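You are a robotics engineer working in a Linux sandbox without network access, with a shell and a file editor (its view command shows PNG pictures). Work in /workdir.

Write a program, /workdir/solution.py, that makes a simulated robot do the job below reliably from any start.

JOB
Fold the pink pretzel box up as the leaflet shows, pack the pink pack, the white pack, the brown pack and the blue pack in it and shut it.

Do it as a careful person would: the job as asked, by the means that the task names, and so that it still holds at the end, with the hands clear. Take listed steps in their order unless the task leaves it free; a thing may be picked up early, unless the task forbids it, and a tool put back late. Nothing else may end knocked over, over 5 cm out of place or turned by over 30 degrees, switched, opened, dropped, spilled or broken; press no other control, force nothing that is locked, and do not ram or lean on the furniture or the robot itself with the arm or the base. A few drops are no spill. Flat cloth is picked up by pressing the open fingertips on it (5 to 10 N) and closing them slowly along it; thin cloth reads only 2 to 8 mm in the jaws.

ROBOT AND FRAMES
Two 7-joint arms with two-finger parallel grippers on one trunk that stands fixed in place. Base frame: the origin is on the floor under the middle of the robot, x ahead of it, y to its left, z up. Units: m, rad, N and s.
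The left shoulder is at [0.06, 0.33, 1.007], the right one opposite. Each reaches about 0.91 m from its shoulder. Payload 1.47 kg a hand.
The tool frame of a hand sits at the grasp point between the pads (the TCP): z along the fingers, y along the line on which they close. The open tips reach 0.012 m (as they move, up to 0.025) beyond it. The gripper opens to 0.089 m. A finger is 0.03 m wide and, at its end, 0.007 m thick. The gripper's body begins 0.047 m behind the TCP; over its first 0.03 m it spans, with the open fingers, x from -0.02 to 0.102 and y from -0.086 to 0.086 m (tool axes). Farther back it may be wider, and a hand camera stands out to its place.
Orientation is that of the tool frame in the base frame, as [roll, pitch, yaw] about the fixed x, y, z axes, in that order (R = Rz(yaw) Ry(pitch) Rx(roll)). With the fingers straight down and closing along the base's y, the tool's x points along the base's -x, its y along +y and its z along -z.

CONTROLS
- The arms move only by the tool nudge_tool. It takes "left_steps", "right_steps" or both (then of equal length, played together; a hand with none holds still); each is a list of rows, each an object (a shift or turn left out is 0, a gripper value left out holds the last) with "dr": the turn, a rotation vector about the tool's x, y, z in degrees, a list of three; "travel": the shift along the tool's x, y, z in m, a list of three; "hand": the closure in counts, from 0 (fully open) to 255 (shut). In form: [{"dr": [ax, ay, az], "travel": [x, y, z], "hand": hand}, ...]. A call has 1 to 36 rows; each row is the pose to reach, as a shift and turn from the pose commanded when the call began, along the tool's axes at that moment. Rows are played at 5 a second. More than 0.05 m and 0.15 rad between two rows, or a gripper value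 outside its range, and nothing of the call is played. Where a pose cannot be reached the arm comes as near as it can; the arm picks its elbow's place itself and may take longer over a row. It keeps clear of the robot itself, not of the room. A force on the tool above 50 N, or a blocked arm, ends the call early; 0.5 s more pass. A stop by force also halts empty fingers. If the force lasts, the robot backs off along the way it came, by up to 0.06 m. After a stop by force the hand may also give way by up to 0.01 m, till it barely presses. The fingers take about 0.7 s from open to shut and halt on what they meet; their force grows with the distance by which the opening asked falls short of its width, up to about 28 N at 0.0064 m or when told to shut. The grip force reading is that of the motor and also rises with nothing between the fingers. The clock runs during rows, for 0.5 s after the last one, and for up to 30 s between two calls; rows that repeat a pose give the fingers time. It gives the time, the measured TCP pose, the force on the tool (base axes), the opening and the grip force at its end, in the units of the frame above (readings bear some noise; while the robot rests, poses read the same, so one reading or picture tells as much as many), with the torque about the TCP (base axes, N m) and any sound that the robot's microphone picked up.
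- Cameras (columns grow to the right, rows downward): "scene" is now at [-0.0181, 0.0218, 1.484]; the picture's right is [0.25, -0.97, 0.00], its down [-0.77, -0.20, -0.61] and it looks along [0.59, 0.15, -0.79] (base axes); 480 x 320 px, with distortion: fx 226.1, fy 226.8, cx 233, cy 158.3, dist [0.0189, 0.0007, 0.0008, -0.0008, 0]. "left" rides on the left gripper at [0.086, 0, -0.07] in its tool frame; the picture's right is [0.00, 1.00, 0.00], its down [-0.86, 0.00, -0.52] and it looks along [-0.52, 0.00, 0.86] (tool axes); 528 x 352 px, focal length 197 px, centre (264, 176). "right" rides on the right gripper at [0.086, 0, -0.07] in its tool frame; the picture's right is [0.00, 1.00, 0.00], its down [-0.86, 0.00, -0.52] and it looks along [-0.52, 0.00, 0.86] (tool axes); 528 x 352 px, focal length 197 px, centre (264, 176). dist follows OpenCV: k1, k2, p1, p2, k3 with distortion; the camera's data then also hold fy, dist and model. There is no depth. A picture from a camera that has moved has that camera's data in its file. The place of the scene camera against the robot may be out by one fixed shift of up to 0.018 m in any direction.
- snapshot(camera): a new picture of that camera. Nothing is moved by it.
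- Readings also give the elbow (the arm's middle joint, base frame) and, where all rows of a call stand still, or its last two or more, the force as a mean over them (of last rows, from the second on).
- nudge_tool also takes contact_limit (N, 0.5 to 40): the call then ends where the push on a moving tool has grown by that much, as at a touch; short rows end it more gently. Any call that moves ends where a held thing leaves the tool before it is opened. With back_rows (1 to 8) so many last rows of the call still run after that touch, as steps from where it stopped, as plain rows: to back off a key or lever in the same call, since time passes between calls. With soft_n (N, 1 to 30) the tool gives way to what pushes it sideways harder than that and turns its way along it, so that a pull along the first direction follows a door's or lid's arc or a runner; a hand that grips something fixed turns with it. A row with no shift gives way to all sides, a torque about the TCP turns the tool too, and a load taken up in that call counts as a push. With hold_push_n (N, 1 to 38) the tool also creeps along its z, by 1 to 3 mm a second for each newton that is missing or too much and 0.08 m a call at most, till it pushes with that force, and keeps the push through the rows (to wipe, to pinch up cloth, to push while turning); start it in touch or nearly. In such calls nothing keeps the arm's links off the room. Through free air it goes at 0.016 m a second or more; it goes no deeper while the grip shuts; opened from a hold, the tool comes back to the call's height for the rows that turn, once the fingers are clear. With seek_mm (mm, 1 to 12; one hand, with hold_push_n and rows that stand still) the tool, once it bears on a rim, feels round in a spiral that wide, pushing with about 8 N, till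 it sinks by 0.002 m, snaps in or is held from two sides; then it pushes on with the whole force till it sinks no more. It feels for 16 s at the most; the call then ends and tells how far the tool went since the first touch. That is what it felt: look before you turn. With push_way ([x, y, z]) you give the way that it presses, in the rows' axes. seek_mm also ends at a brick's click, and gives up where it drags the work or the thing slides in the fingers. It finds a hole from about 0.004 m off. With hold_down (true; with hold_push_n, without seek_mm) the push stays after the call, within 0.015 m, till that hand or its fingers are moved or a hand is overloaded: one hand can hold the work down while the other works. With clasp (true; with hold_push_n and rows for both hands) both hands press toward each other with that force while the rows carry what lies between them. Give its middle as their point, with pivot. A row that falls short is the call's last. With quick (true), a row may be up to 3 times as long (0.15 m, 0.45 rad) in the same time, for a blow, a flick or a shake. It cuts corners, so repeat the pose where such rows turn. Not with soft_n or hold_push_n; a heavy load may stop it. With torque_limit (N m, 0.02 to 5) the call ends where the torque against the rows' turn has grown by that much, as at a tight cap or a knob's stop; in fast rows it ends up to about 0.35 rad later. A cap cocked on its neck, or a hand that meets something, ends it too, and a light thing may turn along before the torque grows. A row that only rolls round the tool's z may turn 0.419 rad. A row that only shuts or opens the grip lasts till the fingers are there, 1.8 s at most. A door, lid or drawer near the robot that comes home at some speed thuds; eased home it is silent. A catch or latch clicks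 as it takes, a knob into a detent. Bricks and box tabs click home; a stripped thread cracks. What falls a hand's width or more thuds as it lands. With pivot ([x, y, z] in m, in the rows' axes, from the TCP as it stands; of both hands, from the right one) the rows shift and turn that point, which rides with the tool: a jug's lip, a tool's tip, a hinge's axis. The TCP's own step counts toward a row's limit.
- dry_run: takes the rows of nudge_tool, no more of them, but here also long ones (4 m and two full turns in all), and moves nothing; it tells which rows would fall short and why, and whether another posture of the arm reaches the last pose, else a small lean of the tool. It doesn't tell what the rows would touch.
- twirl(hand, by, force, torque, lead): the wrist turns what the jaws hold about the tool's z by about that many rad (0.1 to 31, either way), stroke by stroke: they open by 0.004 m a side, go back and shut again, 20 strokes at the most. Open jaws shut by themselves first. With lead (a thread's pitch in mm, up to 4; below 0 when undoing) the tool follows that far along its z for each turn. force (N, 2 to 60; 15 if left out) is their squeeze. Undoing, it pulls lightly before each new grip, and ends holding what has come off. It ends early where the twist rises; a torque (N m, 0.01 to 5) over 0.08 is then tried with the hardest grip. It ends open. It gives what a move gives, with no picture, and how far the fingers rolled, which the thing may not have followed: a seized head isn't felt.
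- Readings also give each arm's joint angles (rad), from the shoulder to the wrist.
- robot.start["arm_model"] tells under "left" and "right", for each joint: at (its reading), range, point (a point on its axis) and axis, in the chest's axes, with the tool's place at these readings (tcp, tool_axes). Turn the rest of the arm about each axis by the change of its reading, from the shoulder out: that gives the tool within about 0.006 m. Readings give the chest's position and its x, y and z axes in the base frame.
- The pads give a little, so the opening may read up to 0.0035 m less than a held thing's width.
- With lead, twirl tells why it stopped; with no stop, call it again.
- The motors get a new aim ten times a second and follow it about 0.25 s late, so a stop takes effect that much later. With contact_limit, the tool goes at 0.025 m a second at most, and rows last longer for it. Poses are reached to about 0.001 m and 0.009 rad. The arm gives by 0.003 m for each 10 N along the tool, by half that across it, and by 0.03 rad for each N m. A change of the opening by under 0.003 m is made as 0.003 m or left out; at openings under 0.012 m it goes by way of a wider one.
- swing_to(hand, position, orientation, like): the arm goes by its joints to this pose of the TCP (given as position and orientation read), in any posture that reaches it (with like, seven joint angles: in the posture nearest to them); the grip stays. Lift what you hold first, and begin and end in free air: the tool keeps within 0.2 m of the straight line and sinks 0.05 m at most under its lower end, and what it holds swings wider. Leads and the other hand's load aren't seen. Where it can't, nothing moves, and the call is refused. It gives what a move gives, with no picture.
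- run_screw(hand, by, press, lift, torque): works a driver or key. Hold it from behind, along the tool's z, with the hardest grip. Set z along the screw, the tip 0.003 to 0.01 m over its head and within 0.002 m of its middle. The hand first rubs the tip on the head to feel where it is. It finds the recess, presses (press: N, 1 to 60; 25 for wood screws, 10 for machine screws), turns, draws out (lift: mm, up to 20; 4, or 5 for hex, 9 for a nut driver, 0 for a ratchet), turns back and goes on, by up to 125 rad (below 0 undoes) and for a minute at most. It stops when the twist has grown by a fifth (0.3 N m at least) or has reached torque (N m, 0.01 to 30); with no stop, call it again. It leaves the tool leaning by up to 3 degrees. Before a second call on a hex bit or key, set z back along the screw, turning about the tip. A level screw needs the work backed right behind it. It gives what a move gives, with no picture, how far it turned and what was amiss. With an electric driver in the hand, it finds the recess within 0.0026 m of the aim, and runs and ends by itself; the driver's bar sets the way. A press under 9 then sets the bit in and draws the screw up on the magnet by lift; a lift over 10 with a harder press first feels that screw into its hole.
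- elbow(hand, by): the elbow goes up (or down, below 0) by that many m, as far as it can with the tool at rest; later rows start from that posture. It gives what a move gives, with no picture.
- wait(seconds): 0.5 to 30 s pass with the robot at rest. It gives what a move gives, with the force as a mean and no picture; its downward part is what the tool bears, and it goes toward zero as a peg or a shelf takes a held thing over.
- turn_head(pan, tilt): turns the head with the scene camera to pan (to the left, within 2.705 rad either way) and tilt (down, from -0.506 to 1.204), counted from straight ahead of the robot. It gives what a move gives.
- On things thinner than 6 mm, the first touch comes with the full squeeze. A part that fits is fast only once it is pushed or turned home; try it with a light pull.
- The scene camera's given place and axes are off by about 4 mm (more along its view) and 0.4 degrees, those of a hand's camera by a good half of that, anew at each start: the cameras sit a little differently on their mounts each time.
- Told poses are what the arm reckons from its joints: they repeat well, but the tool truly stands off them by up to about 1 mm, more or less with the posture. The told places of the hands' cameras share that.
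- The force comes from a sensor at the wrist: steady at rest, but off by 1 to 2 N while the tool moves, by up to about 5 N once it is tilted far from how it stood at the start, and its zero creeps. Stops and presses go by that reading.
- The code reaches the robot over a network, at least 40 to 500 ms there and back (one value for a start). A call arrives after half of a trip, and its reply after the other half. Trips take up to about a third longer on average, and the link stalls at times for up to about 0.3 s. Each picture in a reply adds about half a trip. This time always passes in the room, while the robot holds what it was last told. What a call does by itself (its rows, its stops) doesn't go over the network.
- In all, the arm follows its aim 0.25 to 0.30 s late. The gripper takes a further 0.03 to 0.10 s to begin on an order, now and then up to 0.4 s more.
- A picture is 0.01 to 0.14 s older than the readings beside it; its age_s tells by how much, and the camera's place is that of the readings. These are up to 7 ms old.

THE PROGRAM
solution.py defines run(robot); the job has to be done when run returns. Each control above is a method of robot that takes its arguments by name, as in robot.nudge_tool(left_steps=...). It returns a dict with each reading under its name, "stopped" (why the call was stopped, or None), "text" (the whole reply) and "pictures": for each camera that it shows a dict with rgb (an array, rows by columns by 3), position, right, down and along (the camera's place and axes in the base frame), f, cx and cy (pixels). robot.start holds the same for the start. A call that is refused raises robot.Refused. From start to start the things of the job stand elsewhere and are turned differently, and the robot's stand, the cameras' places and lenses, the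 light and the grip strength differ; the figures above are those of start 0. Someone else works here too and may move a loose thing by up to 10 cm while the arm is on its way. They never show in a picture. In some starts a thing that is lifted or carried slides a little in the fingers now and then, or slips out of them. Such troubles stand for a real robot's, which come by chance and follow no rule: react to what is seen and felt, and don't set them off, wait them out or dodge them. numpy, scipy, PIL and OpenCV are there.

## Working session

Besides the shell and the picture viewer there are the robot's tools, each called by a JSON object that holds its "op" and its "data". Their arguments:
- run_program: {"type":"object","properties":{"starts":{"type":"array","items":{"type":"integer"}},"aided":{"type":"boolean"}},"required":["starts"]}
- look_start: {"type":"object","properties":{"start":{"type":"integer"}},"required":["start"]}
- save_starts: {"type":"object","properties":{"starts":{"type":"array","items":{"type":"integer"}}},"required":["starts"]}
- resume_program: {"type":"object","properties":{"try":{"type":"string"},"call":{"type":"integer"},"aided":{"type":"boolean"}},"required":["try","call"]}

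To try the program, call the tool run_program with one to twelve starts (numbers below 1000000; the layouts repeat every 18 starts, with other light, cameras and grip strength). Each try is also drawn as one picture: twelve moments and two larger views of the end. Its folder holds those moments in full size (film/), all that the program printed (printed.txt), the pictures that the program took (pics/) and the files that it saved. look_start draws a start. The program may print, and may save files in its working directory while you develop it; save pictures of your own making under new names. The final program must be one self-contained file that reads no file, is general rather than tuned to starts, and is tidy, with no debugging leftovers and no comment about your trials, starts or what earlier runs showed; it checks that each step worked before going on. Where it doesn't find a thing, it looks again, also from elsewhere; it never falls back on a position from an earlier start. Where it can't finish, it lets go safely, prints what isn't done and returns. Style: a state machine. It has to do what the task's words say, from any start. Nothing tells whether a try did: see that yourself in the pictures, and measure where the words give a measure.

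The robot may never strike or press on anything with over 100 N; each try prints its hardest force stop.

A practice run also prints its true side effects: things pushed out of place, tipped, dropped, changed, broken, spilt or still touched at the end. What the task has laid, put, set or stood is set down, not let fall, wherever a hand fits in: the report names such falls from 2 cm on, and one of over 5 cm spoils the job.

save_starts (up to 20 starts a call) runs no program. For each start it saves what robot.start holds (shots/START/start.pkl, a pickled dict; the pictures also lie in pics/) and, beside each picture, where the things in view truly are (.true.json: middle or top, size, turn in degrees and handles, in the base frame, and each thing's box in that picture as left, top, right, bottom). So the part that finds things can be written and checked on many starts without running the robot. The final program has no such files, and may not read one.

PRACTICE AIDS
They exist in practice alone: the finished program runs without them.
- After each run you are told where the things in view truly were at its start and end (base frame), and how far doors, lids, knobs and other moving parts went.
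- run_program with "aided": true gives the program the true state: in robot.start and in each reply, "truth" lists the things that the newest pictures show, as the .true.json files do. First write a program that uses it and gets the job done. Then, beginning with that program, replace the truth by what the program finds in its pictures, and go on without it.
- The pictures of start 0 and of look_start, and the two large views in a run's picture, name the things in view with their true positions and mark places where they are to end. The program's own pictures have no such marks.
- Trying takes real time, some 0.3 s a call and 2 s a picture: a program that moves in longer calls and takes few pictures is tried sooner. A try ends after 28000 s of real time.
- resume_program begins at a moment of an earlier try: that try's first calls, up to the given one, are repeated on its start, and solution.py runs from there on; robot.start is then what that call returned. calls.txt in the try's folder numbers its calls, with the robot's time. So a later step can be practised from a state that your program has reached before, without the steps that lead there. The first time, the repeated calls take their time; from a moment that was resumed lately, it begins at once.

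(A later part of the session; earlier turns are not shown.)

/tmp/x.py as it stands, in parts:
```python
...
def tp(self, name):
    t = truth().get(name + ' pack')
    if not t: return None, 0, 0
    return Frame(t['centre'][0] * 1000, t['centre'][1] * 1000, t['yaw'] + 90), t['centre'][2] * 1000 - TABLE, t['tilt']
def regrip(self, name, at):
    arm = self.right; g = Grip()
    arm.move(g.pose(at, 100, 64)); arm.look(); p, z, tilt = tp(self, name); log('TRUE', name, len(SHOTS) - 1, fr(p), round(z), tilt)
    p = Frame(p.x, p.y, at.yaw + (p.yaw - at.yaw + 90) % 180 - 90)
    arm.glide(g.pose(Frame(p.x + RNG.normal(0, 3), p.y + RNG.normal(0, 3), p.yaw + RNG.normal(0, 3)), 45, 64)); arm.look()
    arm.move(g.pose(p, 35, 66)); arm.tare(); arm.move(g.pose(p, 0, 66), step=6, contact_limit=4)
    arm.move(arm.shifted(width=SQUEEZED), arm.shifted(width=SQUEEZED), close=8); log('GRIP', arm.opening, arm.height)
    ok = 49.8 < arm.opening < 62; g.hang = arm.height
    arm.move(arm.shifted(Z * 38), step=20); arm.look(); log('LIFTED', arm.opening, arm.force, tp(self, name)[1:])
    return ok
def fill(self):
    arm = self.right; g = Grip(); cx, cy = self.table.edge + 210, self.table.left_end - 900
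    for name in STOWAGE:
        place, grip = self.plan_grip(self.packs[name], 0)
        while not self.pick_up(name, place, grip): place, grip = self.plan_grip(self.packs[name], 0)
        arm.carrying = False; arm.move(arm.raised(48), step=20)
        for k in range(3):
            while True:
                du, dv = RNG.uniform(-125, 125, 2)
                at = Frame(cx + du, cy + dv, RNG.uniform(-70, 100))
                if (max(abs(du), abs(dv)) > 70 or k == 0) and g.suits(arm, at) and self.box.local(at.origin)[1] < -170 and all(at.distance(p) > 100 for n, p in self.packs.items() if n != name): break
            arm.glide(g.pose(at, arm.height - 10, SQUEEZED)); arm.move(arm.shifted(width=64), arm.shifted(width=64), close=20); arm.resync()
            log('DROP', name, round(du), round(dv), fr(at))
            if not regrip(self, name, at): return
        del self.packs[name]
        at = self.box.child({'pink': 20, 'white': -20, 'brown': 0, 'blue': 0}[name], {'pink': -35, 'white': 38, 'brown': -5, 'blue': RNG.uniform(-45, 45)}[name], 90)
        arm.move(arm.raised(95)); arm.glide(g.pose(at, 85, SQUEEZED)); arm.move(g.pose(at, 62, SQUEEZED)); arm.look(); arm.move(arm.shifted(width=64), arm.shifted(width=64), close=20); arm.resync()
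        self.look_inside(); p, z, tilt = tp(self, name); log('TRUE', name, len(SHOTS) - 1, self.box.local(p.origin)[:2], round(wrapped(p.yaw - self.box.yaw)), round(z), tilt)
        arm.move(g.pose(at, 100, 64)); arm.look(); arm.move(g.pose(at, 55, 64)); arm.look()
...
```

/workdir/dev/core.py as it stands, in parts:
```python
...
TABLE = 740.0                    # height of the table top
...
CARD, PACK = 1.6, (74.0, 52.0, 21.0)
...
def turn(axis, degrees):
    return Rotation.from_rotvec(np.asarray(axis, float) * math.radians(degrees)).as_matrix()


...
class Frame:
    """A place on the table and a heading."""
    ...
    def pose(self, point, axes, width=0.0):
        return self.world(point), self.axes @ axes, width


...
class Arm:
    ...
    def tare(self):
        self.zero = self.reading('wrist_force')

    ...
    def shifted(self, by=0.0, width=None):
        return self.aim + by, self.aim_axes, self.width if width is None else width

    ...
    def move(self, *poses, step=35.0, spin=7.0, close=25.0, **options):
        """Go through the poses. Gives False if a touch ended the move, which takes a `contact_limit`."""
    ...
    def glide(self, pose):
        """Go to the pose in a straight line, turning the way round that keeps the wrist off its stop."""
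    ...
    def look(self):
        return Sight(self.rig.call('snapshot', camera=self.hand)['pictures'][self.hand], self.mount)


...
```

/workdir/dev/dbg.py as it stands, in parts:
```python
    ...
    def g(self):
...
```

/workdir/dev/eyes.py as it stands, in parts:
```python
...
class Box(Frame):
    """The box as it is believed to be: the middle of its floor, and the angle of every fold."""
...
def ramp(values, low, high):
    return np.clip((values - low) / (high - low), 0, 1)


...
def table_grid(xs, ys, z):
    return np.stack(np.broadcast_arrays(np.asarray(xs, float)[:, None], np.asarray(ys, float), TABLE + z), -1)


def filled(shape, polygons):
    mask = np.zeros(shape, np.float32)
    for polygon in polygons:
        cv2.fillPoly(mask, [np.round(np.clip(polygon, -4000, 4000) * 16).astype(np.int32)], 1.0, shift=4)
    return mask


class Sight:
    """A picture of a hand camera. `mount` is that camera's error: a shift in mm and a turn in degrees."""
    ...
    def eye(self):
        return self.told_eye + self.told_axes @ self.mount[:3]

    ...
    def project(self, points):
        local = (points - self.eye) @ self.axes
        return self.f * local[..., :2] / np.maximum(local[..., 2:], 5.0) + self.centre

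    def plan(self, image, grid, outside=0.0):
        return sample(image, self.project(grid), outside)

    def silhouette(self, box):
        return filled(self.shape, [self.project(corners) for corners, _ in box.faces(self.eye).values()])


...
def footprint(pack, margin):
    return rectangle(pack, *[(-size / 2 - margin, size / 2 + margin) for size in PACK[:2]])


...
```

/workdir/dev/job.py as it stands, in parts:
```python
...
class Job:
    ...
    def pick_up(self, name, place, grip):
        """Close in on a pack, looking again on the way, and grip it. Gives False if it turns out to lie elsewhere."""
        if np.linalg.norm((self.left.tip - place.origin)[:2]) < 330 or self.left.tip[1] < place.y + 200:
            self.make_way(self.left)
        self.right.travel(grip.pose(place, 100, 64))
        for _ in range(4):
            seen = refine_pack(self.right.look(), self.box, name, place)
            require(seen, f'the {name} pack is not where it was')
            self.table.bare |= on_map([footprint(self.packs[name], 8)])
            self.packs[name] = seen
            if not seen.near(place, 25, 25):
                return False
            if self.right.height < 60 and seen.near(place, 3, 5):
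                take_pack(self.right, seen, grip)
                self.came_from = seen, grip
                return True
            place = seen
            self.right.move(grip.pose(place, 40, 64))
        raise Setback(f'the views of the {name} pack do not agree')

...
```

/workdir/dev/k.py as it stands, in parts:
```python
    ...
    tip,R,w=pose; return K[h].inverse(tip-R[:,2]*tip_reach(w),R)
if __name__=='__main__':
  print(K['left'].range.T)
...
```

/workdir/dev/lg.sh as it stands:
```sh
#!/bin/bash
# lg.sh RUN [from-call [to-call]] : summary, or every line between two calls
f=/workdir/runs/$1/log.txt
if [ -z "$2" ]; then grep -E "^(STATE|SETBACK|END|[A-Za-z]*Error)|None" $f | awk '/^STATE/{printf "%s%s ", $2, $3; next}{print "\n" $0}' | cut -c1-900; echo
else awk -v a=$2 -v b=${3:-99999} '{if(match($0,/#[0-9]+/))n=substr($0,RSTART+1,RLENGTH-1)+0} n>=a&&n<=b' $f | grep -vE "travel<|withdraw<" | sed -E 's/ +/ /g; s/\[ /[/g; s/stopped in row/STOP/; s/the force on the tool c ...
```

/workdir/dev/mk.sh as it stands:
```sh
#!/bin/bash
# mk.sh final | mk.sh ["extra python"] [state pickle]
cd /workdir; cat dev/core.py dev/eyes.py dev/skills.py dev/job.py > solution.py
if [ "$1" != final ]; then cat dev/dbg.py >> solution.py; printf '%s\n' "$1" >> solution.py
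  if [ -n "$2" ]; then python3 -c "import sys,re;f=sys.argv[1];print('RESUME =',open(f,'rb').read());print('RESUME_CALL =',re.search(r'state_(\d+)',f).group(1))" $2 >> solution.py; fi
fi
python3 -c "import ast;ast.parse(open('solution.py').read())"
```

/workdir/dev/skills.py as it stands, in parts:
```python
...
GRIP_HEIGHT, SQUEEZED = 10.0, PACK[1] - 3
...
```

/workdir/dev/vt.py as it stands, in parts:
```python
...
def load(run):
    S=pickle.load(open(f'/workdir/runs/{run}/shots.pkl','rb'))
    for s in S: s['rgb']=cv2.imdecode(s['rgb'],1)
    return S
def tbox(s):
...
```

{"op": "resume_program", "data": {"try": "067_start11", "call": 350, "aided": true}}

```text
start 11: the program ran to its end; ended at 620 s after 31 calls; force stops 0; side effects: none; picture: runs/071_start11/film.png
truly, at the start (base frame, m): pink pretzel box middle [0.621, 0.111, 0.741], turned 22.0 degrees; pink pack middle [0.538, -0.141, 0.75], turned 20.0 degrees; pink pretzel box inside top [0.621, 0.112, 0.742], turned 22.0 degrees; white pack middle [0.549, -0.273, 0.75], turned -114.0 degrees; brown pack middle [0.664, -0.19, 0.75], turned -96.0 degrees; blue pack middle [0.861, -0.199, 0.75], turned -75.0 degrees; pink pretzel box left side middle [0.518, 0.07, 0.741], turned to -0.0 degrees (shut 90.0, open 0.0); pink pretzel box left back ear middle [0.477, 0.176, 0.741], turned to 0.0 degrees (shut 90.0, open 0.0); pink pretzel box left front ear middle [0.561, -0.036, 0.741], turned to -0.0 degrees (shut 90.0, open 0.0); pink pretzel box left lid wing middle [0.443, 0.286, 0.741], turned to 0.0 degrees (shut 90.0, open 0.0); pink pretzel box back wall middle [0.579, 0.217, 0.741], turned to -0.0 degrees (shut 90.0, open 0.0); pink pretzel box front wall middle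 [0.663, 0.004, 0.741], turned to -0.0 degrees (shut 90.0, open 0.0); pink pretzel box lid middle [0.538, 0.32, 0.741], turned to 0.0 degrees (shut 90.0, open 0.0); pink pretzel box wall top middle [0.674, -0.023, 0.741], turned to -0.0 degrees (shut 90.0, open 0.0)
truly, at the end (base frame, m): pink pretzel box middle [0.58, 0.02, 0.741], turned 18.0 degrees; pink pack middle [0.571, -0.583, 0.766], turned -113.0 degrees; pink pretzel box inside top [0.58, 0.021, 0.742], turned 18.0 degrees; white pack middle [0.549, -0.273, 0.75], turned -114.0 degrees; brown pack middle [0.497, -0.396, 0.75], turned -90.0 degrees; blue pack middle [0.861, -0.199, 0.75], turned -75.0 degrees; pink pretzel box lid flap middle [0.487, 0.314, 0.766], turned to 88.4 degrees (shut 90.0, open 0.0); pink pretzel box right lid wing middle [0.588, 0.262, 0.763], turned to 90.3 degrees (shut 90.0, open 0.0); white tray middle [0.657, -0.446, 0.75], turned -89.0 degrees; pink pretzel box lid middle [0.512, 0.234, 0.742], turned to 0.6 degrees (shut 90.0, open 0.0); pink pretzel box left lid wing middle [0.435, 0.214, 0.763], turned to 89.7 degrees (shut 90.0, open 0.0); pink pretzel box back wall middle [0.546, 0.129, 0.741], turned to -0.0 degrees (shut 90.0, open 0.0); pink pretzel box right back ear middle [0.607, 0.116, 0.768], turned to 93.6 degrees (shut 90.0, open 0.0); pink pretzel box left back ear middle [0.502, 0.084, 0.768], turned to 90.1 degrees (shut 90.0, open 0.0); pink pretzel box right side middle [0.66, 0.045, 0.768], turned to 90.2 degrees (shut 90.0, open 0.0); pink pretzel box left side middle [0.5, -0.005, 0.768], turned to 89.0 degrees (shut 90.0, open 0.0)
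truly, parts that move: pink pretzel box left side turns from 90 (shut) to 0 (open) degrees: -0 at the start, -0 to 144.2 on the way, 89 at the end; pink pretzel box left back ear turns from 90 (shut) to 0 (open) degrees: 0 at the start, -11 to 172 on the way, 90.1 at the end; pink pretzel box left front ear turns from 90 (shut) to 0 (open) degrees: -0 at the start, -11.1 to 165.1 on the way, 89.6 at the end; pink pretzel box left lid wing turns from 90 (shut) to 0 (open) degrees: 0 at the start, 0 to 172 on the way, 89.7 at the end; pink pretzel box back wall turns from 90 (shut) to 0 (open) degrees: -0 at the start, -2.9 to 82.5 on the way, -0 at the end; pink pretzel box front wall turns from 90 (shut) to 0 (open) degrees: -0 at the start, -0 to 96 on the way, 89.5 at the end; pink pretzel box lid turns from 90 (shut) to 0 (open) degrees: 0 at the start, -0.1 to 25.3 on the way, 0.6 at the end; pink pretzel box wall top turns from 90 (shut) to 0 (open) degrees: -0 at the start, -0.1 to 88.3 on the way, 85.7 at the end
Not done: not every pack is in the box, the lid is not shut.
```

```bash
cd /workdir && dev/lg.sh 071_start11 350 | grep -E "TRUE|DROP|GRIP|LIFTED|SETBACK|Error|STOP|line" | cut -c1-160; (echo "SEED=3"; cat /tmp/x.py) > /tmp/x1.py; dev/mk.sh "$(cat /tmp/x1.py)" runs/067_start1/state_377_fill.pkl
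```

```text
DROP pink -60 -50 [596 -492 68.4]
TRUE pink 2 [598 -491 65.0] 14 0
 #367 t606 r regrip<fill [-137.7 -492.7 12.2] F[-0.3 -0. 0.2] w64.1 STOP 6 (right hand): 
GRIP 51.9 12.329273510446797
LIFTED 51.9 [0. -0.2 -0.7] (53.0, 0)
DROP pink -78 -111 [578 -553 -23.3]
TRUE pink 5 [571 -583 -23.0] 26 90
 #378 t618 r regrip<fill [-191.5 -572.1 20.7] F[0.2 -0.2 -0.1] w64.1 STOP 6 (right hand): 
GRIP 48.4 20.32934455087934
LIFTED 48.4 [0. -0.2 -0.4] (26.0, 90)
```

```bash
cd /workdir && python3 - <<'E'
import json,glob,collections
N=collections.defaultdict(list)
for f in glob.glob('shots/*/**/*.true.json',recursive=True):
    d=json.load(open(f)); 
    for t in (d if isinstance(d,list) else d.get('things',d.get('truth',[]))):
        if 'pretzel' not in t['name'] and 'pack' not in t['name']: N[t['name']].append((t.get('size'),t.get('foot_top_z')))
for k,v in N.items(): print(k,len(v),v[0])
E
cat dev/pk.py; python3 dev/pk.py 067_start6 067_start1 067_start10 067_start11 066_start3 059_start7 2>&1 | tail -30
```

```text
white tray 36 ([0.215, 0.215, 0.02], [0.74, 0.76])
import glob,re,sys
for f in ('core','eyes','skills','job'): exec(open(f'/workdir/dev/{f}.py').read())
import pickle
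ims=[]
for run in sys.argv[1:]:
    fs=sorted(glob.glob(f'/workdir/runs/{run}/state_*.pkl'),key=lambda f:int(re.search(r'state_(\d+)',f).group(1)))
    first=pickle.load(open([f for f in fs if 'clear' in f][0],'rb')); last=pickle.load(open([f for f in fs if 'align' in f][0],'rb'))
    im=cv2.cvtColor((first['table']['bare']*90+40).astype(np.uint8),cv2.COLOR_GRAY2BGR); im=cv2.resize(im,None,fx=3,fy=3,interpolation=cv2.INTER_NEAREST)
    px=lambda p:np.round(((p[:,1::-1]-(MAP_Y[0],MAP_X[0]))/CELL+.5)*3).astype(np.int32)
    J=Job.__new__(Job); J.table=Table.__new__(Table); vars(J.table).update(first['table'])
    for lk,col in ((False,(200,100,200)),(True,(0,200,200))):
        for c,_ in Box(0,0,0).at(J.station(lk)).faces().values(): cv2.polylines(im,[px(c)],True,col)
    for st,col in ((first,(0,0,255)),(last,(0,255,0))):
        for n,p in st['packs'].items(): cv2.polylines(im,[px(footprint(Frame(*p),0))],True,col)
    im=np.ascontiguousarray(im[::-1,::-1][40:,100:-60]); cv2.putText(im,run,(10,20),0,.6,(255,255,255)); ims.append(im)
    print(run,{n:[int(x) for x in p] for n,p in last['packs'].items()})
while len(ims)%2: ims.append(ims[0]*0)
cv2.imwrite('/tmp/a.png',np.vstack([np.hstack(ims[i:i+2]) for i in range(0,len(ims),2)]))
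067_start6 {'white': [525, -480, 90], 'pink': [375, -480, 90], 'blue': [375, -620, 0], 'brown': [350, -355, 0]}
067_start1 {'blue': [590, -252, 10], 'pink': [345, -385, 0], 'brown': [545, -635, 90], 'white': [395, -262, 170]}
067_start10 {'white': [540, -495, 0], 'blue': [680, -480, -90], 'pink': [495, -260, 0], 'brown': [500, -380, 90]}
067_start11 {'white': [548, -272, 160], 'pink': [695, -285, 90], 'brown': [495, -395, 0], 'blue': [646, -710, 20]}
066_start3 {'white': [539, -260, 90], 'pink': [495, -400, 0], 'blue': [699, -232, 170], 'brown': [729, -152, 10]}
Traceback (most recent call last):
  File "/workdir/dev/pk.py", line 7, in <module>
    first=pickle.load(open([f for f in fs if 'clear' in f][0],'rb')); last=pickle.load(open([f for f in fs if 'align' in f][0],'rb'))
                           ~~~~~~~~~~~~~~~~~~~~~~~~~~~~~~~^^^
IndexError: list index out of range
```

```bash
cd /workdir && python3 dev/pk.py 067_start6 067_start1 067_start10 067_start11 066_start3 063_start0 >/dev/null 2>&1; python3 -c "
import cv2;a=cv2.imread('/tmp/a.png');print(a.shape)"
```

```text
(1230, 1720, 3)
```

View /tmp/a.png

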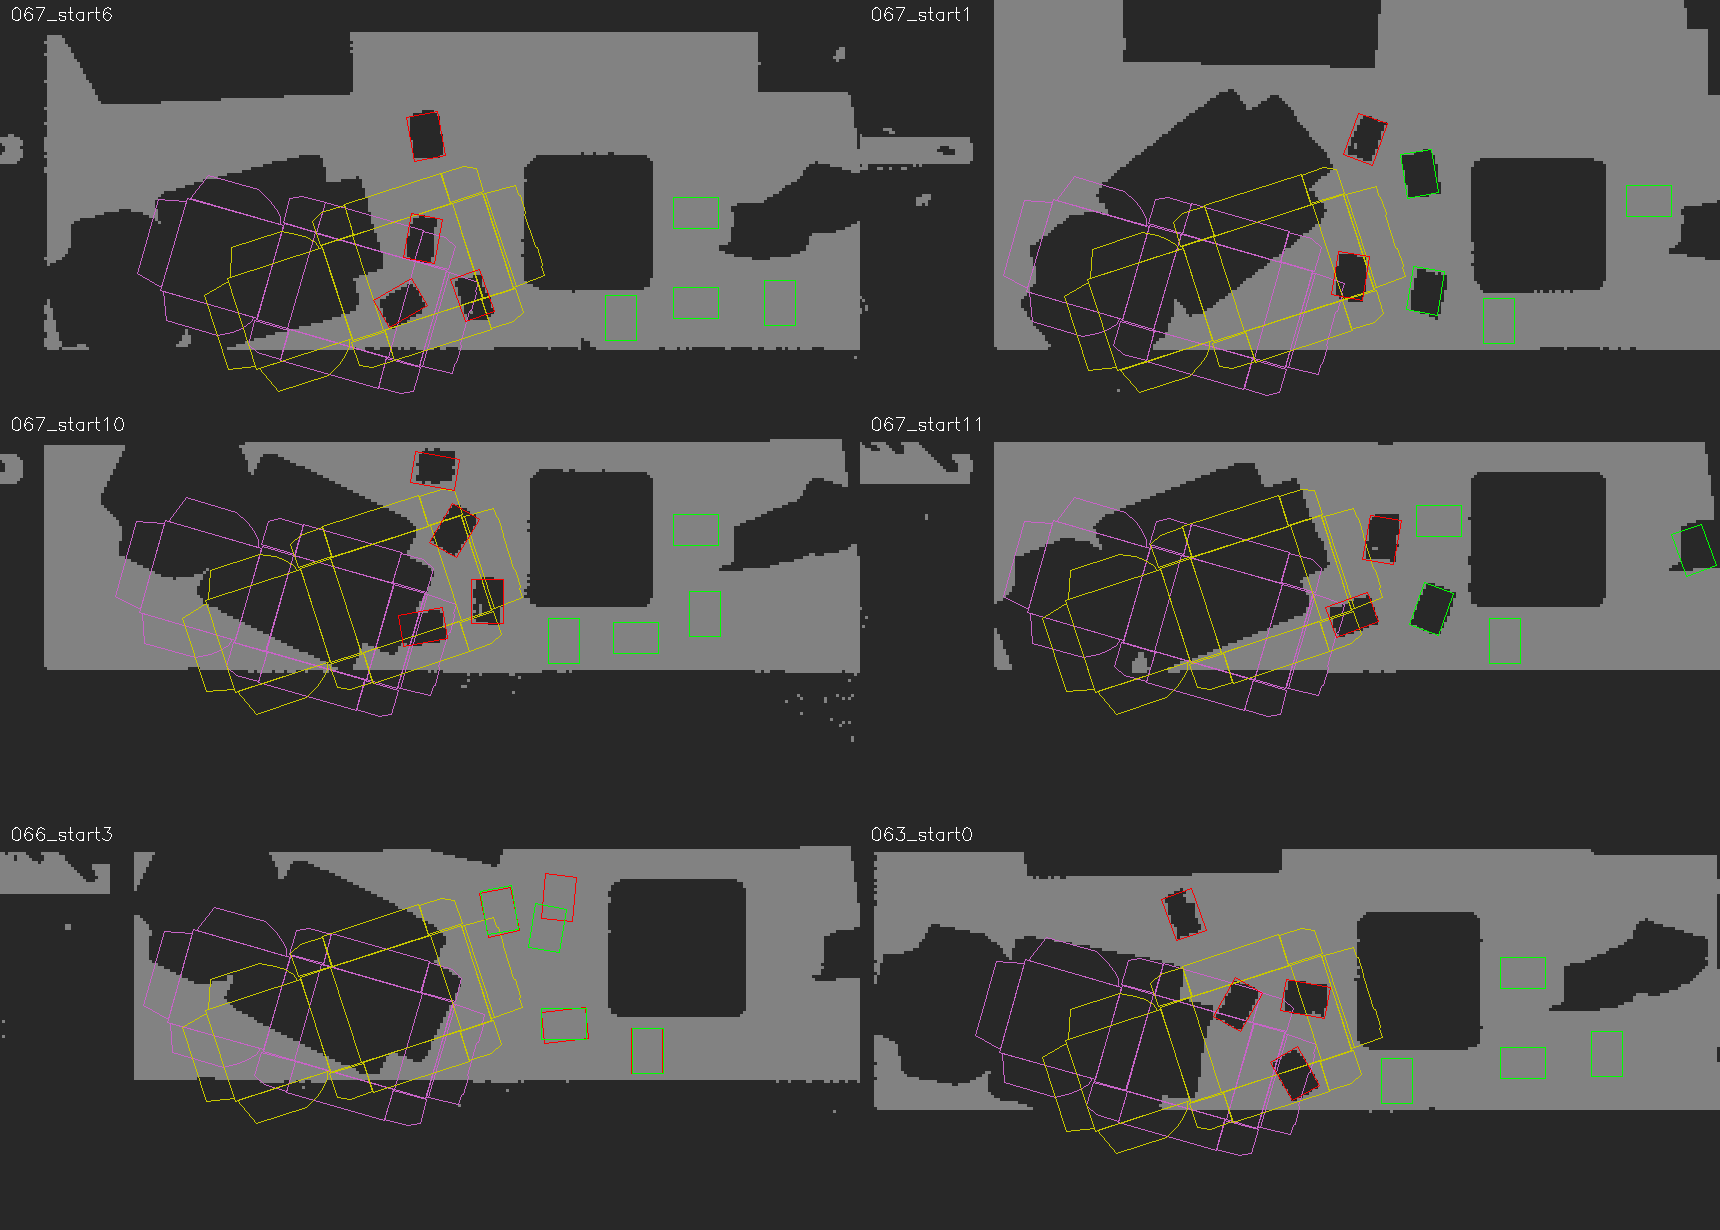

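```bash
cd /workdir && python3 - <<'E'
s=open('/tmp/x.py').read()
s=s.replace("arm.move(arm.shifted(Z * 38), step=20); arm.look();","arm.move(arm.shifted(Z * 38), step=20); arm.look();")
s=s.replace("arm.glide(g.pose(at, arm.height - 10, SQUEEZED));","arm.glide(g.pose(at, arm.height - 10, SQUEEZED)); arm.tare(); arm.move(g.pose(at, arm.height - 22, SQUEEZED), contact_limit=3);")
s=s.replace("if (max(abs(du), abs(dv)) > 70 or k == 0) and","if 80 < max(abs(du), abs(dv)) and").replace("RNG.uniform(-125, 125, 2)","RNG.uniform(-135, 135, 2)").replace("range(3)","range(4)")
s=s.replace("if not regrip(self, name, at): return","""if not regrip(self, name, at): break
        else: k = -1
        if k >= 0: self.packs[name] = tp(self, name)[0] or at; continue""")
open('/tmp/x.py','w').write(s)
E
(echo "SEED=3"; cat /tmp/x.py) > /tmp/x1.py; dev/mk.sh "$(cat /tmp/x1.py)" runs/067_start1/state_377_fill.pkl
```

```text
(no output)
```

{"op": "resume_program", "data": {"try": "067_start1", "call": 377, "aided": true}}

```text
start 1: the program ran to its end; ended at 896 s after 219 calls; force stops 0; side effects: wb pack pink was dropped, not set down; wb pack white was dropped, not set down; pink pack was let fall 5 cm into its place; white pack was let fall 6 cm into its place; blue pack was let fall 2 cm into its place; picture: runs/072_start1/film.png
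truly, at the start (base frame, m): pink pretzel box middle [0.543, 0.095, 0.741], turned 38.0 degrees; pink pack middle [0.421, -0.138, 0.75], turned -95.0 degrees; pink pretzel box inside top [0.542, 0.095, 0.742], turned 38.0 degrees; white pack middle [0.395, -0.265, 0.75], turned -103.0 degrees; brown pack middle [0.649, -0.163, 0.75], turned 68.0 degrees; blue pack middle [0.591, -0.254, 0.75], turned 101.0 degrees; pink pretzel box left back ear middle [0.386, 0.116, 0.741], turned to 0.0 degrees (shut 90.0, open 0.0); pink pretzel box left side middle [0.456, 0.027, 0.741], turned to -0.0 degrees (shut 90.0, open 0.0); pink pretzel box back wall middle [0.473, 0.185, 0.741], turned to -0.0 degrees (shut 90.0, open 0.0); pink pretzel box left lid wing middle [0.322, 0.212, 0.741], turned to 0.0 degrees (shut 90.0, open 0.0); pink pretzel box left front ear middle [0.526, -0.063, 0.741], turned to -0.0 degrees (shut 90.0, open 0.0); pink pretzel box lid middle [0.405, 0.272, 0.741], turned to 0.0 degrees (shut 90.0, open 0.0); pink pretzel box front wall middle [0.613, 0.004, 0.741], turned to -0.0 degrees (shut 90.0, open 0.0); pink pretzel box right back ear middle [0.56, 0.252, 0.741], turned to 0.0 degrees (shut 90.0, open 0.0); pink pretzel box right side middle [0.63, 0.163, 0.741], turned to -0.0 degrees (shut 90.0, open 0.0); pink pretzel box wall top middle [0.631, -0.019, 0.741], turned to -0.0 degrees (shut 90.0, open 0.0)
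truly, at the end (base frame, m): pink pretzel box middle [0.432, -0.019, 0.741], turned 18.0 degrees; pink pack middle [0.464, -0.048, 0.752], turned 20.0 degrees; pink pretzel box inside top [0.431, -0.018, 0.742], turned 18.0 degrees; white pack middle [0.403, 0.012, 0.752], turned 18.0 degrees; brown pack middle [0.579, -0.586, 0.766], turned -112.0 degrees; blue pack middle [0.49, -0.584, 0.75], turned 101.0 degrees; pink pretzel box lid flap middle [0.337, 0.276, 0.766], turned to 85.7 degrees (shut 90.0, open 0.0); white tray middle [0.521, -0.442, 0.75], turned -89.0 degrees; pink pretzel box right lid wing middle [0.438, 0.223, 0.764], turned to 89.8 degrees (shut 90.0, open 0.0); pink pretzel box lid middle [0.363, 0.195, 0.742], turned to 0.9 degrees (shut 90.0, open 0.0); pink pretzel box left lid wing middle [0.286, 0.174, 0.764], turned to 89.4 degrees (shut 90.0, open 0.0); pink pretzel box back wall middle [0.397, 0.09, 0.741], turned to 0.0 degrees (shut 90.0, open 0.0); pink pretzel box right back ear middle [0.458, 0.079, 0.768], turned to 89.7 degrees (shut 90.0, open 0.0); pink pretzel box left back ear middle [0.354, 0.045, 0.768], turned to 90.3 degrees (shut 90.0, open 0.0); pink pretzel box right side middle [0.512, 0.007, 0.768], turned to 89.0 degrees (shut 90.0, open 0.0); pink pretzel box left side middle [0.352, -0.044, 0.768], turned to 89.7 degrees (shut 90.0, open 0.0)
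truly, parts that move: pink pretzel box left back ear turns from 90 (shut) to 0 (open) degrees: 0 at the start, -11.2 to 172 on the way, 90.3 at the end; pink pretzel box left side turns from 90 (shut) to 0 (open) degrees: -0 at the start, -0.1 to 144.2 on the way, 89.7 at the end; pink pretzel box back wall turns from 90 (shut) to 0 (open) degrees: -0 at the start, -2.9 to 90.5 on the way, 0 at the end; pink pretzel box left lid wing turns from 90 (shut) to 0 (open) degrees: 0 at the start, 0 to 172 on the way, 89.4 at the end; pink pretzel box left front ear turns from 90 (shut) to 0 (open) degrees: -0 at the start, -11.2 to 163.8 on the way, 89.6 at the end; pink pretzel box lid turns from 90 (shut) to 0 (open) degrees: 0 at the start, 0 to 19.4 on the way, 0.9 at the end; pink pretzel box front wall turns from 90 (shut) to 0 (open) degrees: -0 at the start, -0 to 96.3 on the way, 89.5 at the end; pink pretzel box right back ear turns from 90 (shut) to 0 (open) degrees: 0 at the start, -6.5 to 172 on the way, 89.7 at the end
Not done: not every pack is in the box, the lid is not shut.
```

```bash
cd /workdir && dev/lg.sh 072_start1 377 | grep -E "TRUE|DROP|GRIP|LIFTED|SETBACK|Error|line" | cut -c1-160 | paste -sd' ' | sed 's/DROP/\nDROP/g' | sed -E 's/([0-9]\.[0-9])[0-9]+/\1/g'
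```

```text
DROP pink -112 -71 [396 -512 66.2] TRUE pink 2 [364 -502 92.0] 10 0 GRIP 52.1 19.1 LIFTED 52.1 [0. -0.4 -0.3] (51.0, 0) 
DROP pink -6 -92 [502 -533 54.9] TRUE pink 5 [497 -518 61.0] 25 13 GRIP 53.3 19.6 LIFTED 53.3 [0.1 0.1 -0.2] (63.0, 13) 
DROP pink 123 -58 [631 -499 40.3] TRUE pink 8 [649 -500 39.0] 22 15 GRIP 54.0 20.4 LIFTED 54.0 [-0.1 -0.1 -0.5] (61.0, 15) 
DROP pink 128 -54 [636 -495 -16.6] TRUE pink 11 [651 -496 -14.0] 22 16 GRIP 52.1 9.9 LIFTED 52.1 [-0.1 0.3 -0.5] (60.0, 18) TRUE pink 15 [20.7 -37.2] 92 12 0 
DROP white -127 56 [381 -385 -6.4] TRUE white 20 [376 -381 -6.0] 22 18 GRIP 52.3 10.7 LIFTED 52.3 [0.1 0. -0.5] (61.0, 18) 
DROP white 89 43 [597 -398 46.1] TRUE white 23 [588 -393 39.0] 24 13 GRIP 54.0 19.4 LIFTED 54.0 [0.1 0.1 -0.5] (63.0, 13) 
DROP white 102 -107 [610 -548 74.5] TRUE white 26 [600 -569 71.0] 24 18 GRIP 53.5 19.4 LIFTED 53.5 [-0.1 0. -0.4] (61.0, 18) 
DROP white 30 -82 [538 -523 -39.4] TRUE white 29 [548 -499 -44.0] 14 0 GRIP 52.1 10.1 LIFTED 52.1 [-0.2 -0.1 -0.6] (53.0, 0) TRUE white 33 [-19. 39.] 90 12 0 
DROP brown -79 95 [429 -346 -41.3] TRUE brown 38 [429 -346 140.0] 30 0 GRIP 52.1 19.9 LIFTED 52.1 [0. 0. -0.4] (70.0, 0) 
DROP brown 78 -120 [586 -561 -7.2] TRUE brown 41 [579 -586 -44.0] 26 90 GRIP 49.2 18.8 LIFTED 49.2 [0.1 0.2 -0.1] (26.0, 90) 
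DROP blue -2 94 [506 -347 94.1] TRUE blue 46 [508 -360 -89.0] 24 16 GRIP 52.1 10.5 LIFTED 52.1 [0.1 -0.2 -0.5] (62.0, 15) 
DROP blue -81 -1 [427 -442 -48.7] TRUE blue 49 [438 -440 129.0] 24 14 GRIP 54.6 19.0 LIFTED 54.6 [0.1 0. -0.4] (63.0, 14) 
DROP blue -29 -130 [479 -571 19.7] TRUE blue 52 [489 -581 191.0] 20 23 GRIP 48.7 20.9 LIFTED 48.7 [0. 0.3 -0.1] (10.0, 0)
```

```bash
cd /workdir && nproc && free -g | head -2 && cat > dev/pd.py <<'E'
# data set of pictures with packs -> /tmp/pd.pkl
import glob,os
exec(open('/workdir/dev/vt.py').read())
D=[]
for f in sorted(glob.glob('/workdir/runs/*/shots.pkl')):
    run=f.split('/')[-2]
    try: S=pickle.load(open(f,'rb'))
    except Exception: continue
    for i,s in enumerate(S):
        if not s.get('truth') or s['hand']!='right' and s['position'][2]<1.08: continue
        P=[dict(name=t['name'].split()[0],x=t['centre'][0]*1000,y=t['centre'][1]*1000,z=t['centre'][2]*1000-750.5,yaw=t['yaw']+90,tilt=t.get('tilt',0)) for t in s['truth'] if t['name'].endswith('pack')]
        if not P: continue
        s=dict(s); s['packs']=P; s['run']=run; s['i']=i
        b=tbox(s); s['tb']=(b.x,b.y,b.yaw,b.angles) if b else s['box']; del s['truth']
        D.append(s)
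pickle.dump(D,open('/tmp/pd.pkl','wb'))
import collections
print(len(D),collections.Counter((s['run'][:3],) for s in D))
print(collections.Counter(int(round((s['position'][2]*1000-740)/20)*20) for s in D))
E
python3 dev/pd.py
```

```text
2
               total        used        free      shared  buff/cache   available
Mem:               3           0           3           0           0           3
904 Counter({('067',): 176, ('063',): 150, ('060',): 142, ('049',): 105, ('047',): 71, ('072',): 55, ('045',): 34, ('068',): 31, ('066',): 26, ('070',): 23, ('065',): 17, ('059',): 14, ('057',): 12, ('069',): 9, ('071',): 8, ('054',): 7, ('050',): 6, ('058',): 6, ('052',): 5, ('055',): 3, ('056',): 3, ('051',): 1})
Counter({260: 279, 400: 185, 140: 143, 200: 142, 220: 50, 240: 49, 300: 20, 180: 18, 160: 17, 120: 1})
```

```bash
cd /workdir && cat > dev/pf.py <<'E'
exec(open('/workdir/dev/vt.py').read())
import sys
cv2.setNumThreads(1)
D=pickle.load(open('/tmp/pd.pkl','rb'))
def sight(s): return Sight(dict(s,rgb=cv2.imdecode(s['rgb'],1)),s['mount'])
KC={}
def kern(yaw,cell):
    if (yaw,cell) in KC: return KC[yaw,cell]
    reach = np.arange(-int(52 / cell), int(52 / cell) + 1) * cell
    along, across, _ = np.abs(np.moveaxis((table_grid(reach, reach, 0) - Z * TABLE) @ turn(Z, yaw), -1, 0))
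    out = np.maximum(along - PACK[0] / 2, across - PACK[1] / 2)
    bell = lambda d, w: np.exp(-0.5 * (d / max(w, cell / 2)) ** 2)
    on = ramp(across, 25, 22)
    K=dict(sides=bell(across-26,1.2)*ramp(along,37,34),ends=bell(along-37,1.2)*on,bedge=bell(along-5,1.0)*on,band=ramp(along,2.8,1.8)*on,body=ramp(out,2,-4),around=bell(out-7,3),
           stuff=ramp(out,-4,-8)*ramp(along,7,10))
    KC[yaw,cell]={k:(v/v.sum()).astype(np.float32) for k,v in K.items()}; return KC[yaw,cell]
def maps(S,box,xs,ys,z):
    if not hasattr(S,'g'):
        S.g=np.sqrt(sum(cv2.Sobel(S.logs,-1,*o)**2 for o in((1,0),(0,1))).mean(2))/8
        S.rough=ramp(cv2.blur(np.minimum(S.g,0.05),(3,3)),0.010,0.026)
        S.thing=(1-S.wood)*(1-S.silhouette(box)*S.pink*(1-S.rough))
    mid,top=table_grid(xs,ys,z+10.5),table_grid(xs,ys,z+21)
    P=S.plan(S.logs,top); G=cv2.Sobel(P,-1,0,1)+1j*cv2.Sobel(P,-1,1,0)
    way=(G*G).sum(2)/((abs(G)**2).sum(2)+1e-6)
    g=S.plan(S.g,top)
    return dict(E=np.tanh(g/.05),Q=np.tanh(g/KQ)*way,T=S.plan(S.thing,mid),R=S.plan(S.rough,mid),tint=S.plan(S.tint,top))
KQ=.03
FE=[('A','sides',-1),('A','ends',1),('A','bedge',1),('E','sides',1),('E','ends',1),('E','bedge',1),('E','band',1),('E','around',1),('E','stuff',1),('T','body',1),('T','around',1),('R','body',1),('R','around',1)]
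def feats(M,i,j,yaw,cell):
    K=kern(yaw,cell); h=len(K['body'])//2
    cut=lambda m:m[i-h:i+h+1,j-h:j+h+1]
    A=(cut(M['Q'])*np.exp(-2j*math.radians(yaw))).real
    return np.array([s*float(((A if m=='A' else cut(M[m]))*K[k]).sum()) for m,k,s in FE])
def score(M,yaw,cell,w):
    K=kern(yaw,cell); out=0
    for m in 'AETR':
        k=sum(wi*s*K[k] for (mm,k,s),wi in zip(FE,w) if mm==m)
        if np.any(k): out=out+cv2.filter2D((M['Q']*np.exp(-2j*math.radians(yaw))).real.astype(np.float32) if m=='A' else M[m],-1,k.astype(np.float32),borderType=cv2.BORDER_REPLICATE)
    return out
def visible(S,p):
    c=footprint(Frame(p['x'],p['y'],p['yaw']),2)+Z*(p['z']+21); px=S.project(c)
    if not(np.all(px>3) and np.all(px<np.array(S.shape[::-1])-4)): return False
    m=filled(S.shape,[px])>0; dark=(S.logs[...,1]<4.05)&(np.abs(S.tint[...,1]+.19)<.12)
    return dark[m].mean()<(.08 if p['name']!='brown' else .3) and np.linalg.norm(c.mean(0)[:2]-S.eye[:2])<1.25*(S.eye[2]-760)
def run_one(a):
    n,w=a; s=D[n]; S=sight(s); box=Box(*s['tb']); cell=2.0
    P=[p for p in s['packs']]; V=[p for p in P if p['tilt'] not in(90,) and p['z']<32 and visible(S,p)]
    if not V: return []
    r=min(330,1.25*(S.eye[2]-760)+55); xs=S.eye[0]+np.arange(-r,r,cell); ys=S.eye[1]+np.arange(-r,r,cell)
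    zs=(0,) if S.eye[2]>1080 else (0,7,14,22); yaws=np.arange(0,180,10.)
    Ms=[maps(S,box,xs,ys,z) for z in zs]
    sc=np.array([[score(M,y,cell,w) for y in yaws] for M in Ms]); h=27
    sc[:,:,:h]=sc[:,:,-h:]=-9; sc[...,:h]=sc[...,-h:]=-9
    best=sc.max((0,1)); out=[]
    def entry(i,j,p):
        zi,k=np.unravel_index(sc[:,:,i,j].argmax(),sc.shape[:2])
        e=dict(n=n,s=float(best[i,j]),f=feats(Ms[zi],i,j,yaws[k],cell),x=xs[i],y=ys[j],yaw=yaws[k],z=zs[zi],p=p,h=S.eye[2]-740)
        K=kern(yaws[k],cell); hh=len(K['body'])//2
        e['col']=[np.tensordot(K[q],Ms[zi]['tint'][i-hh:i+hh+1,j-hh:j+hh+1],2) for q in('body','band')]
        return e
    for p in P:
        d=np.hypot(xs[:,None]-p['x'],ys-p['y'])
        if p in V:
            i,j=np.unravel_index(np.where(d<22,best,-99).argmax(),best.shape)
            if best[i,j]>-9: out.append(entry(i,j,p))
        best[d<(40 if p in V else 60)]=-9
    for _ in range(3):
        i,j=np.unravel_index(best.argmax(),best.shape)
        if best[i,j]>-9: out.append(entry(i,j,None))
        best[np.hypot(xs[:,None]-xs[i],ys-ys[j])<40]=-9
    return out
def evaluate(w,idx):
    from multiprocessing import Pool
    with Pool(2) as pool: return [e for r in pool.map(run_one,[(n,w) for n in idx],4) for e in r]
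def odd(p): return p['z']>2.5 or p['tilt']>5
def report(R):
    for nm,sel in (('close',lambda e:e['h']<170),('approach',lambda e:170<=e['h']<340),('survey',lambda e:e['h']>=340)):
        r=[e for e in R if sel(e)]; neg=np.sort([e['s'] for e in r if not e['p']])[::-1]
        for kind,t in (('plain',lambda p:not odd(p)),('odd',odd)):
            pos=[e for e in r if e['p'] and t(e['p'])]
            if not pos: continue
            d=np.array([np.hypot(e['x']-e['p']['x'],e['y']-e['p']['y']) for e in pos]); dz=np.array([e['z']-e['p']['z'] for e in pos]); dy=np.array([abs((e['yaw']-e['p']['yaw']+90)%180-90) for e in pos])
            print(nm,kind,len(pos),'low',np.sort([e['s'] for e in pos])[:6],'med %.2f'%np.median([e['s'] for e in pos]),'err',np.percentile(d,(50,90,100)),'dz',np.percentile(dz,(0,10,90,100)),'yaw %.0f'%dy.max())
        print(nm,'neg',len(neg),neg[:8])
IDX=[n for n,s in enumerate(D) if s['run'][:3] in('068','069','070','071','072') or (s['run'][:3] in('067','066','065','059') and n%2==0) or n%6==0]
if __name__=='__main__':
    w=np.array([.5,.4,.7,.3,.2,.5,-.7,-.3,0,.3,-.3,0,0]); t=time.time()
    R=evaluate(w,IDX); pickle.dump(R,open('/tmp/R0.pkl','wb')); print(len(IDX),time.time()-t); report(R)
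E
python3 dev/pf.py
```

```text
334 121.24088978767395
close plain 59 low [0.96 1.23 1.33 1.33 1.38 1.39] med 1.61 err [ 1.53  2.65 16.85] dz [-1.5  0.5  0.5  0.5] yaw 5
close odd 20 low [0.82 0.86 0.9  0.98 0.99 1.  ] med 1.12 err [ 4.72 11.7  12.76] dz [-13.5 -12.6  -3.1   8.5] yaw 19
close neg 210 [1.17 1.16 1.14 1.07 1.05 1.05 1.04 1.01]
approach plain 201 low [0.63 0.68 0.71 0.79 0.86 1.09] med 1.82 err [ 1.7   4.41 21.97] dz [-1.5 -1.5  5.5 22.5] yaw 90
approach odd 21 low [1.01 1.06 1.09 1.11 1.17 1.17] med 1.32 err [ 2.96  9.56 10.07] dz [-27.5 -12.5   3.5   7.5] yaw 9
approach neg 438 [1.29 1.27 1.25 1.23 1.23 1.22 1.21 1.2 ]
survey plain 68 low [0.13 0.18 0.62 0.66 0.67 0.68] med 1.65 err [ 2.    7.26 21.79] dz [-1.5 -1.5  0.5  0.5] yaw 70
survey odd 18 low [1.18 1.2  1.2  1.2  1.2  1.21] med 1.24 err [1.41 4.19 4.4 ] dz [-3.5 -3.5  0.5  0.5] yaw 3
survey neg 129 [1.23 1.13 1.11 1.1  1.09 1.09 1.08 1.08]
```

```bash
cd /workdir && cat > dev/pl.py <<'E'
import sys
exec(open('/workdir/dev/pf.py').read().split("if __name__")[0])
def learn(R,use=None,lam=.02):
    good=lambda e:e['p'] and np.hypot(e['x']-e['p']['x'],e['y']-e['p']['y'])<14 and abs((e['yaw']-e['p']['yaw']+90)%180-90)<12 and e['f'][2]>.15
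    r=[e for e in R if good(e) or not e['p']]
    F=np.array([e['f'] for e in r]); y=np.array([1. if e['p'] else -1 for e in r]); wt=np.array([4. if e['p'] and odd(e['p']) else 1 for e in r])
    if use is not None: F=F*use
    from scipy.optimize import minimize
    f=lambda w:(wt*np.logaddexp(0,-y*(F@w[:-1]+w[-1]))).sum()+lam*(w[:-1]**2).sum()
    o=minimize(f,np.zeros(F.shape[1]+1)); w=o.x; s=F@w[:-1]+w[-1]
    print('loss %.1f'%o.fun,'miss',((s<0)&(y>0)).sum(),'fp',((s>0)&(y<0)).sum(),{f'{m}{k}':round(v/-w[-1],2) for (m,k,_),v in zip(FE,w) if abs(v)>.01})
    return w[:-1]/-w[-1]
def show(es,name='/tmp/a.png'):
    ims=[]
    for e in es:
        s=D[e['n']]; S=sight(s); rgb=cv2.imdecode(s['rgb'],1)[...,::-1].copy()
        px=S.project(footprint(Frame(e['x'],e['y'],e['yaw']),0)+Z*(e['z']+21)); c=px.mean(0); r=max(40,np.ptp(px,axis=0).max()*.8)
        A=np.float32([[80/r,0,80-c[0]*80/r],[0,80/r,80-c[1]*80/r]]); im=cv2.warpAffine(rgb,A,(160,160),flags=cv2.INTER_CUBIC)
        for q in px: cv2.circle(im,tuple(np.round(A@[*q,1]).astype(int)),2,(0,255,0),-1)
        cv2.putText(im,'%.2f z%d %s'%(e['s'],e['z'],'%d/%d'%(e['p']['z'],e['p']['tilt']) if e['p'] else ''),(2,12),0,.42,(0,255,255)); ims.append(im)
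    while len(ims)%10: ims.append(ims[0]*0)
    cv2.imwrite(name,np.vstack([np.hstack(ims[i:i+10]) for i in range(0,len(ims),10)]))
E
python3 - <<'E'
exec(open('/workdir/dev/pl.py').read())
R=pickle.load(open('/tmp/R0.pkl','rb'))
w=learn(R); learn(R,np.array([1,1,1,1,1,1,1,1,1,0,0,0,0])); learn(R,np.array([1,1,1,0,0,0,1,1,1,0,0,0,0]))
for e in R: e['s']=e['f']@w
pos=sorted([e for e in R if e['p']],key=lambda e:e['s']); neg=sorted([e for e in R if not e['p']],key=lambda e:-e['s'])
show(pos[:30]+neg[:10])
E
```

```text
loss 106.6 miss 10 fp 11 {'Asides': np.float64(0.56), 'Aends': np.float64(0.21), 'Abedge': np.float64(0.27), 'Esides': np.float64(-0.48), 'Eends': np.float64(-0.14), 'Ebedge': np.float64(0.18), 'Eband': np.float64(-0.34), 'Earound': np.float64(-0.0), 'Estuff': np.float64(0.28), 'Tbody': np.float64(0.74), 'Taround': np.float64(-0.24), 'Rbody': np.float64(0.37), 'Raround': np.float64(0.02)}
loss 157.9 miss 14 fp 14 {'Asides': np.float64(1.07), 'Aends': np.float64(0.36), 'Abedge': np.float64(0.57), 'Esides': np.float64(-0.51), 'Eends': np.float64(0.09), 'Ebedge': np.float64(0.55), 'Eband': np.float64(-0.81), 'Earound': np.float64(-0.3), 'Estuff': np.float64(0.91)}
loss 172.5 miss 17 fp 22 {'Asides': np.float64(1.01), 'Aends': np.float64(0.34), 'Abedge': np.float64(0.85), 'Eband': np.float64(-0.72), 'Earound': np.float64(-0.57), 'Estuff': np.float64(1.03)}
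```

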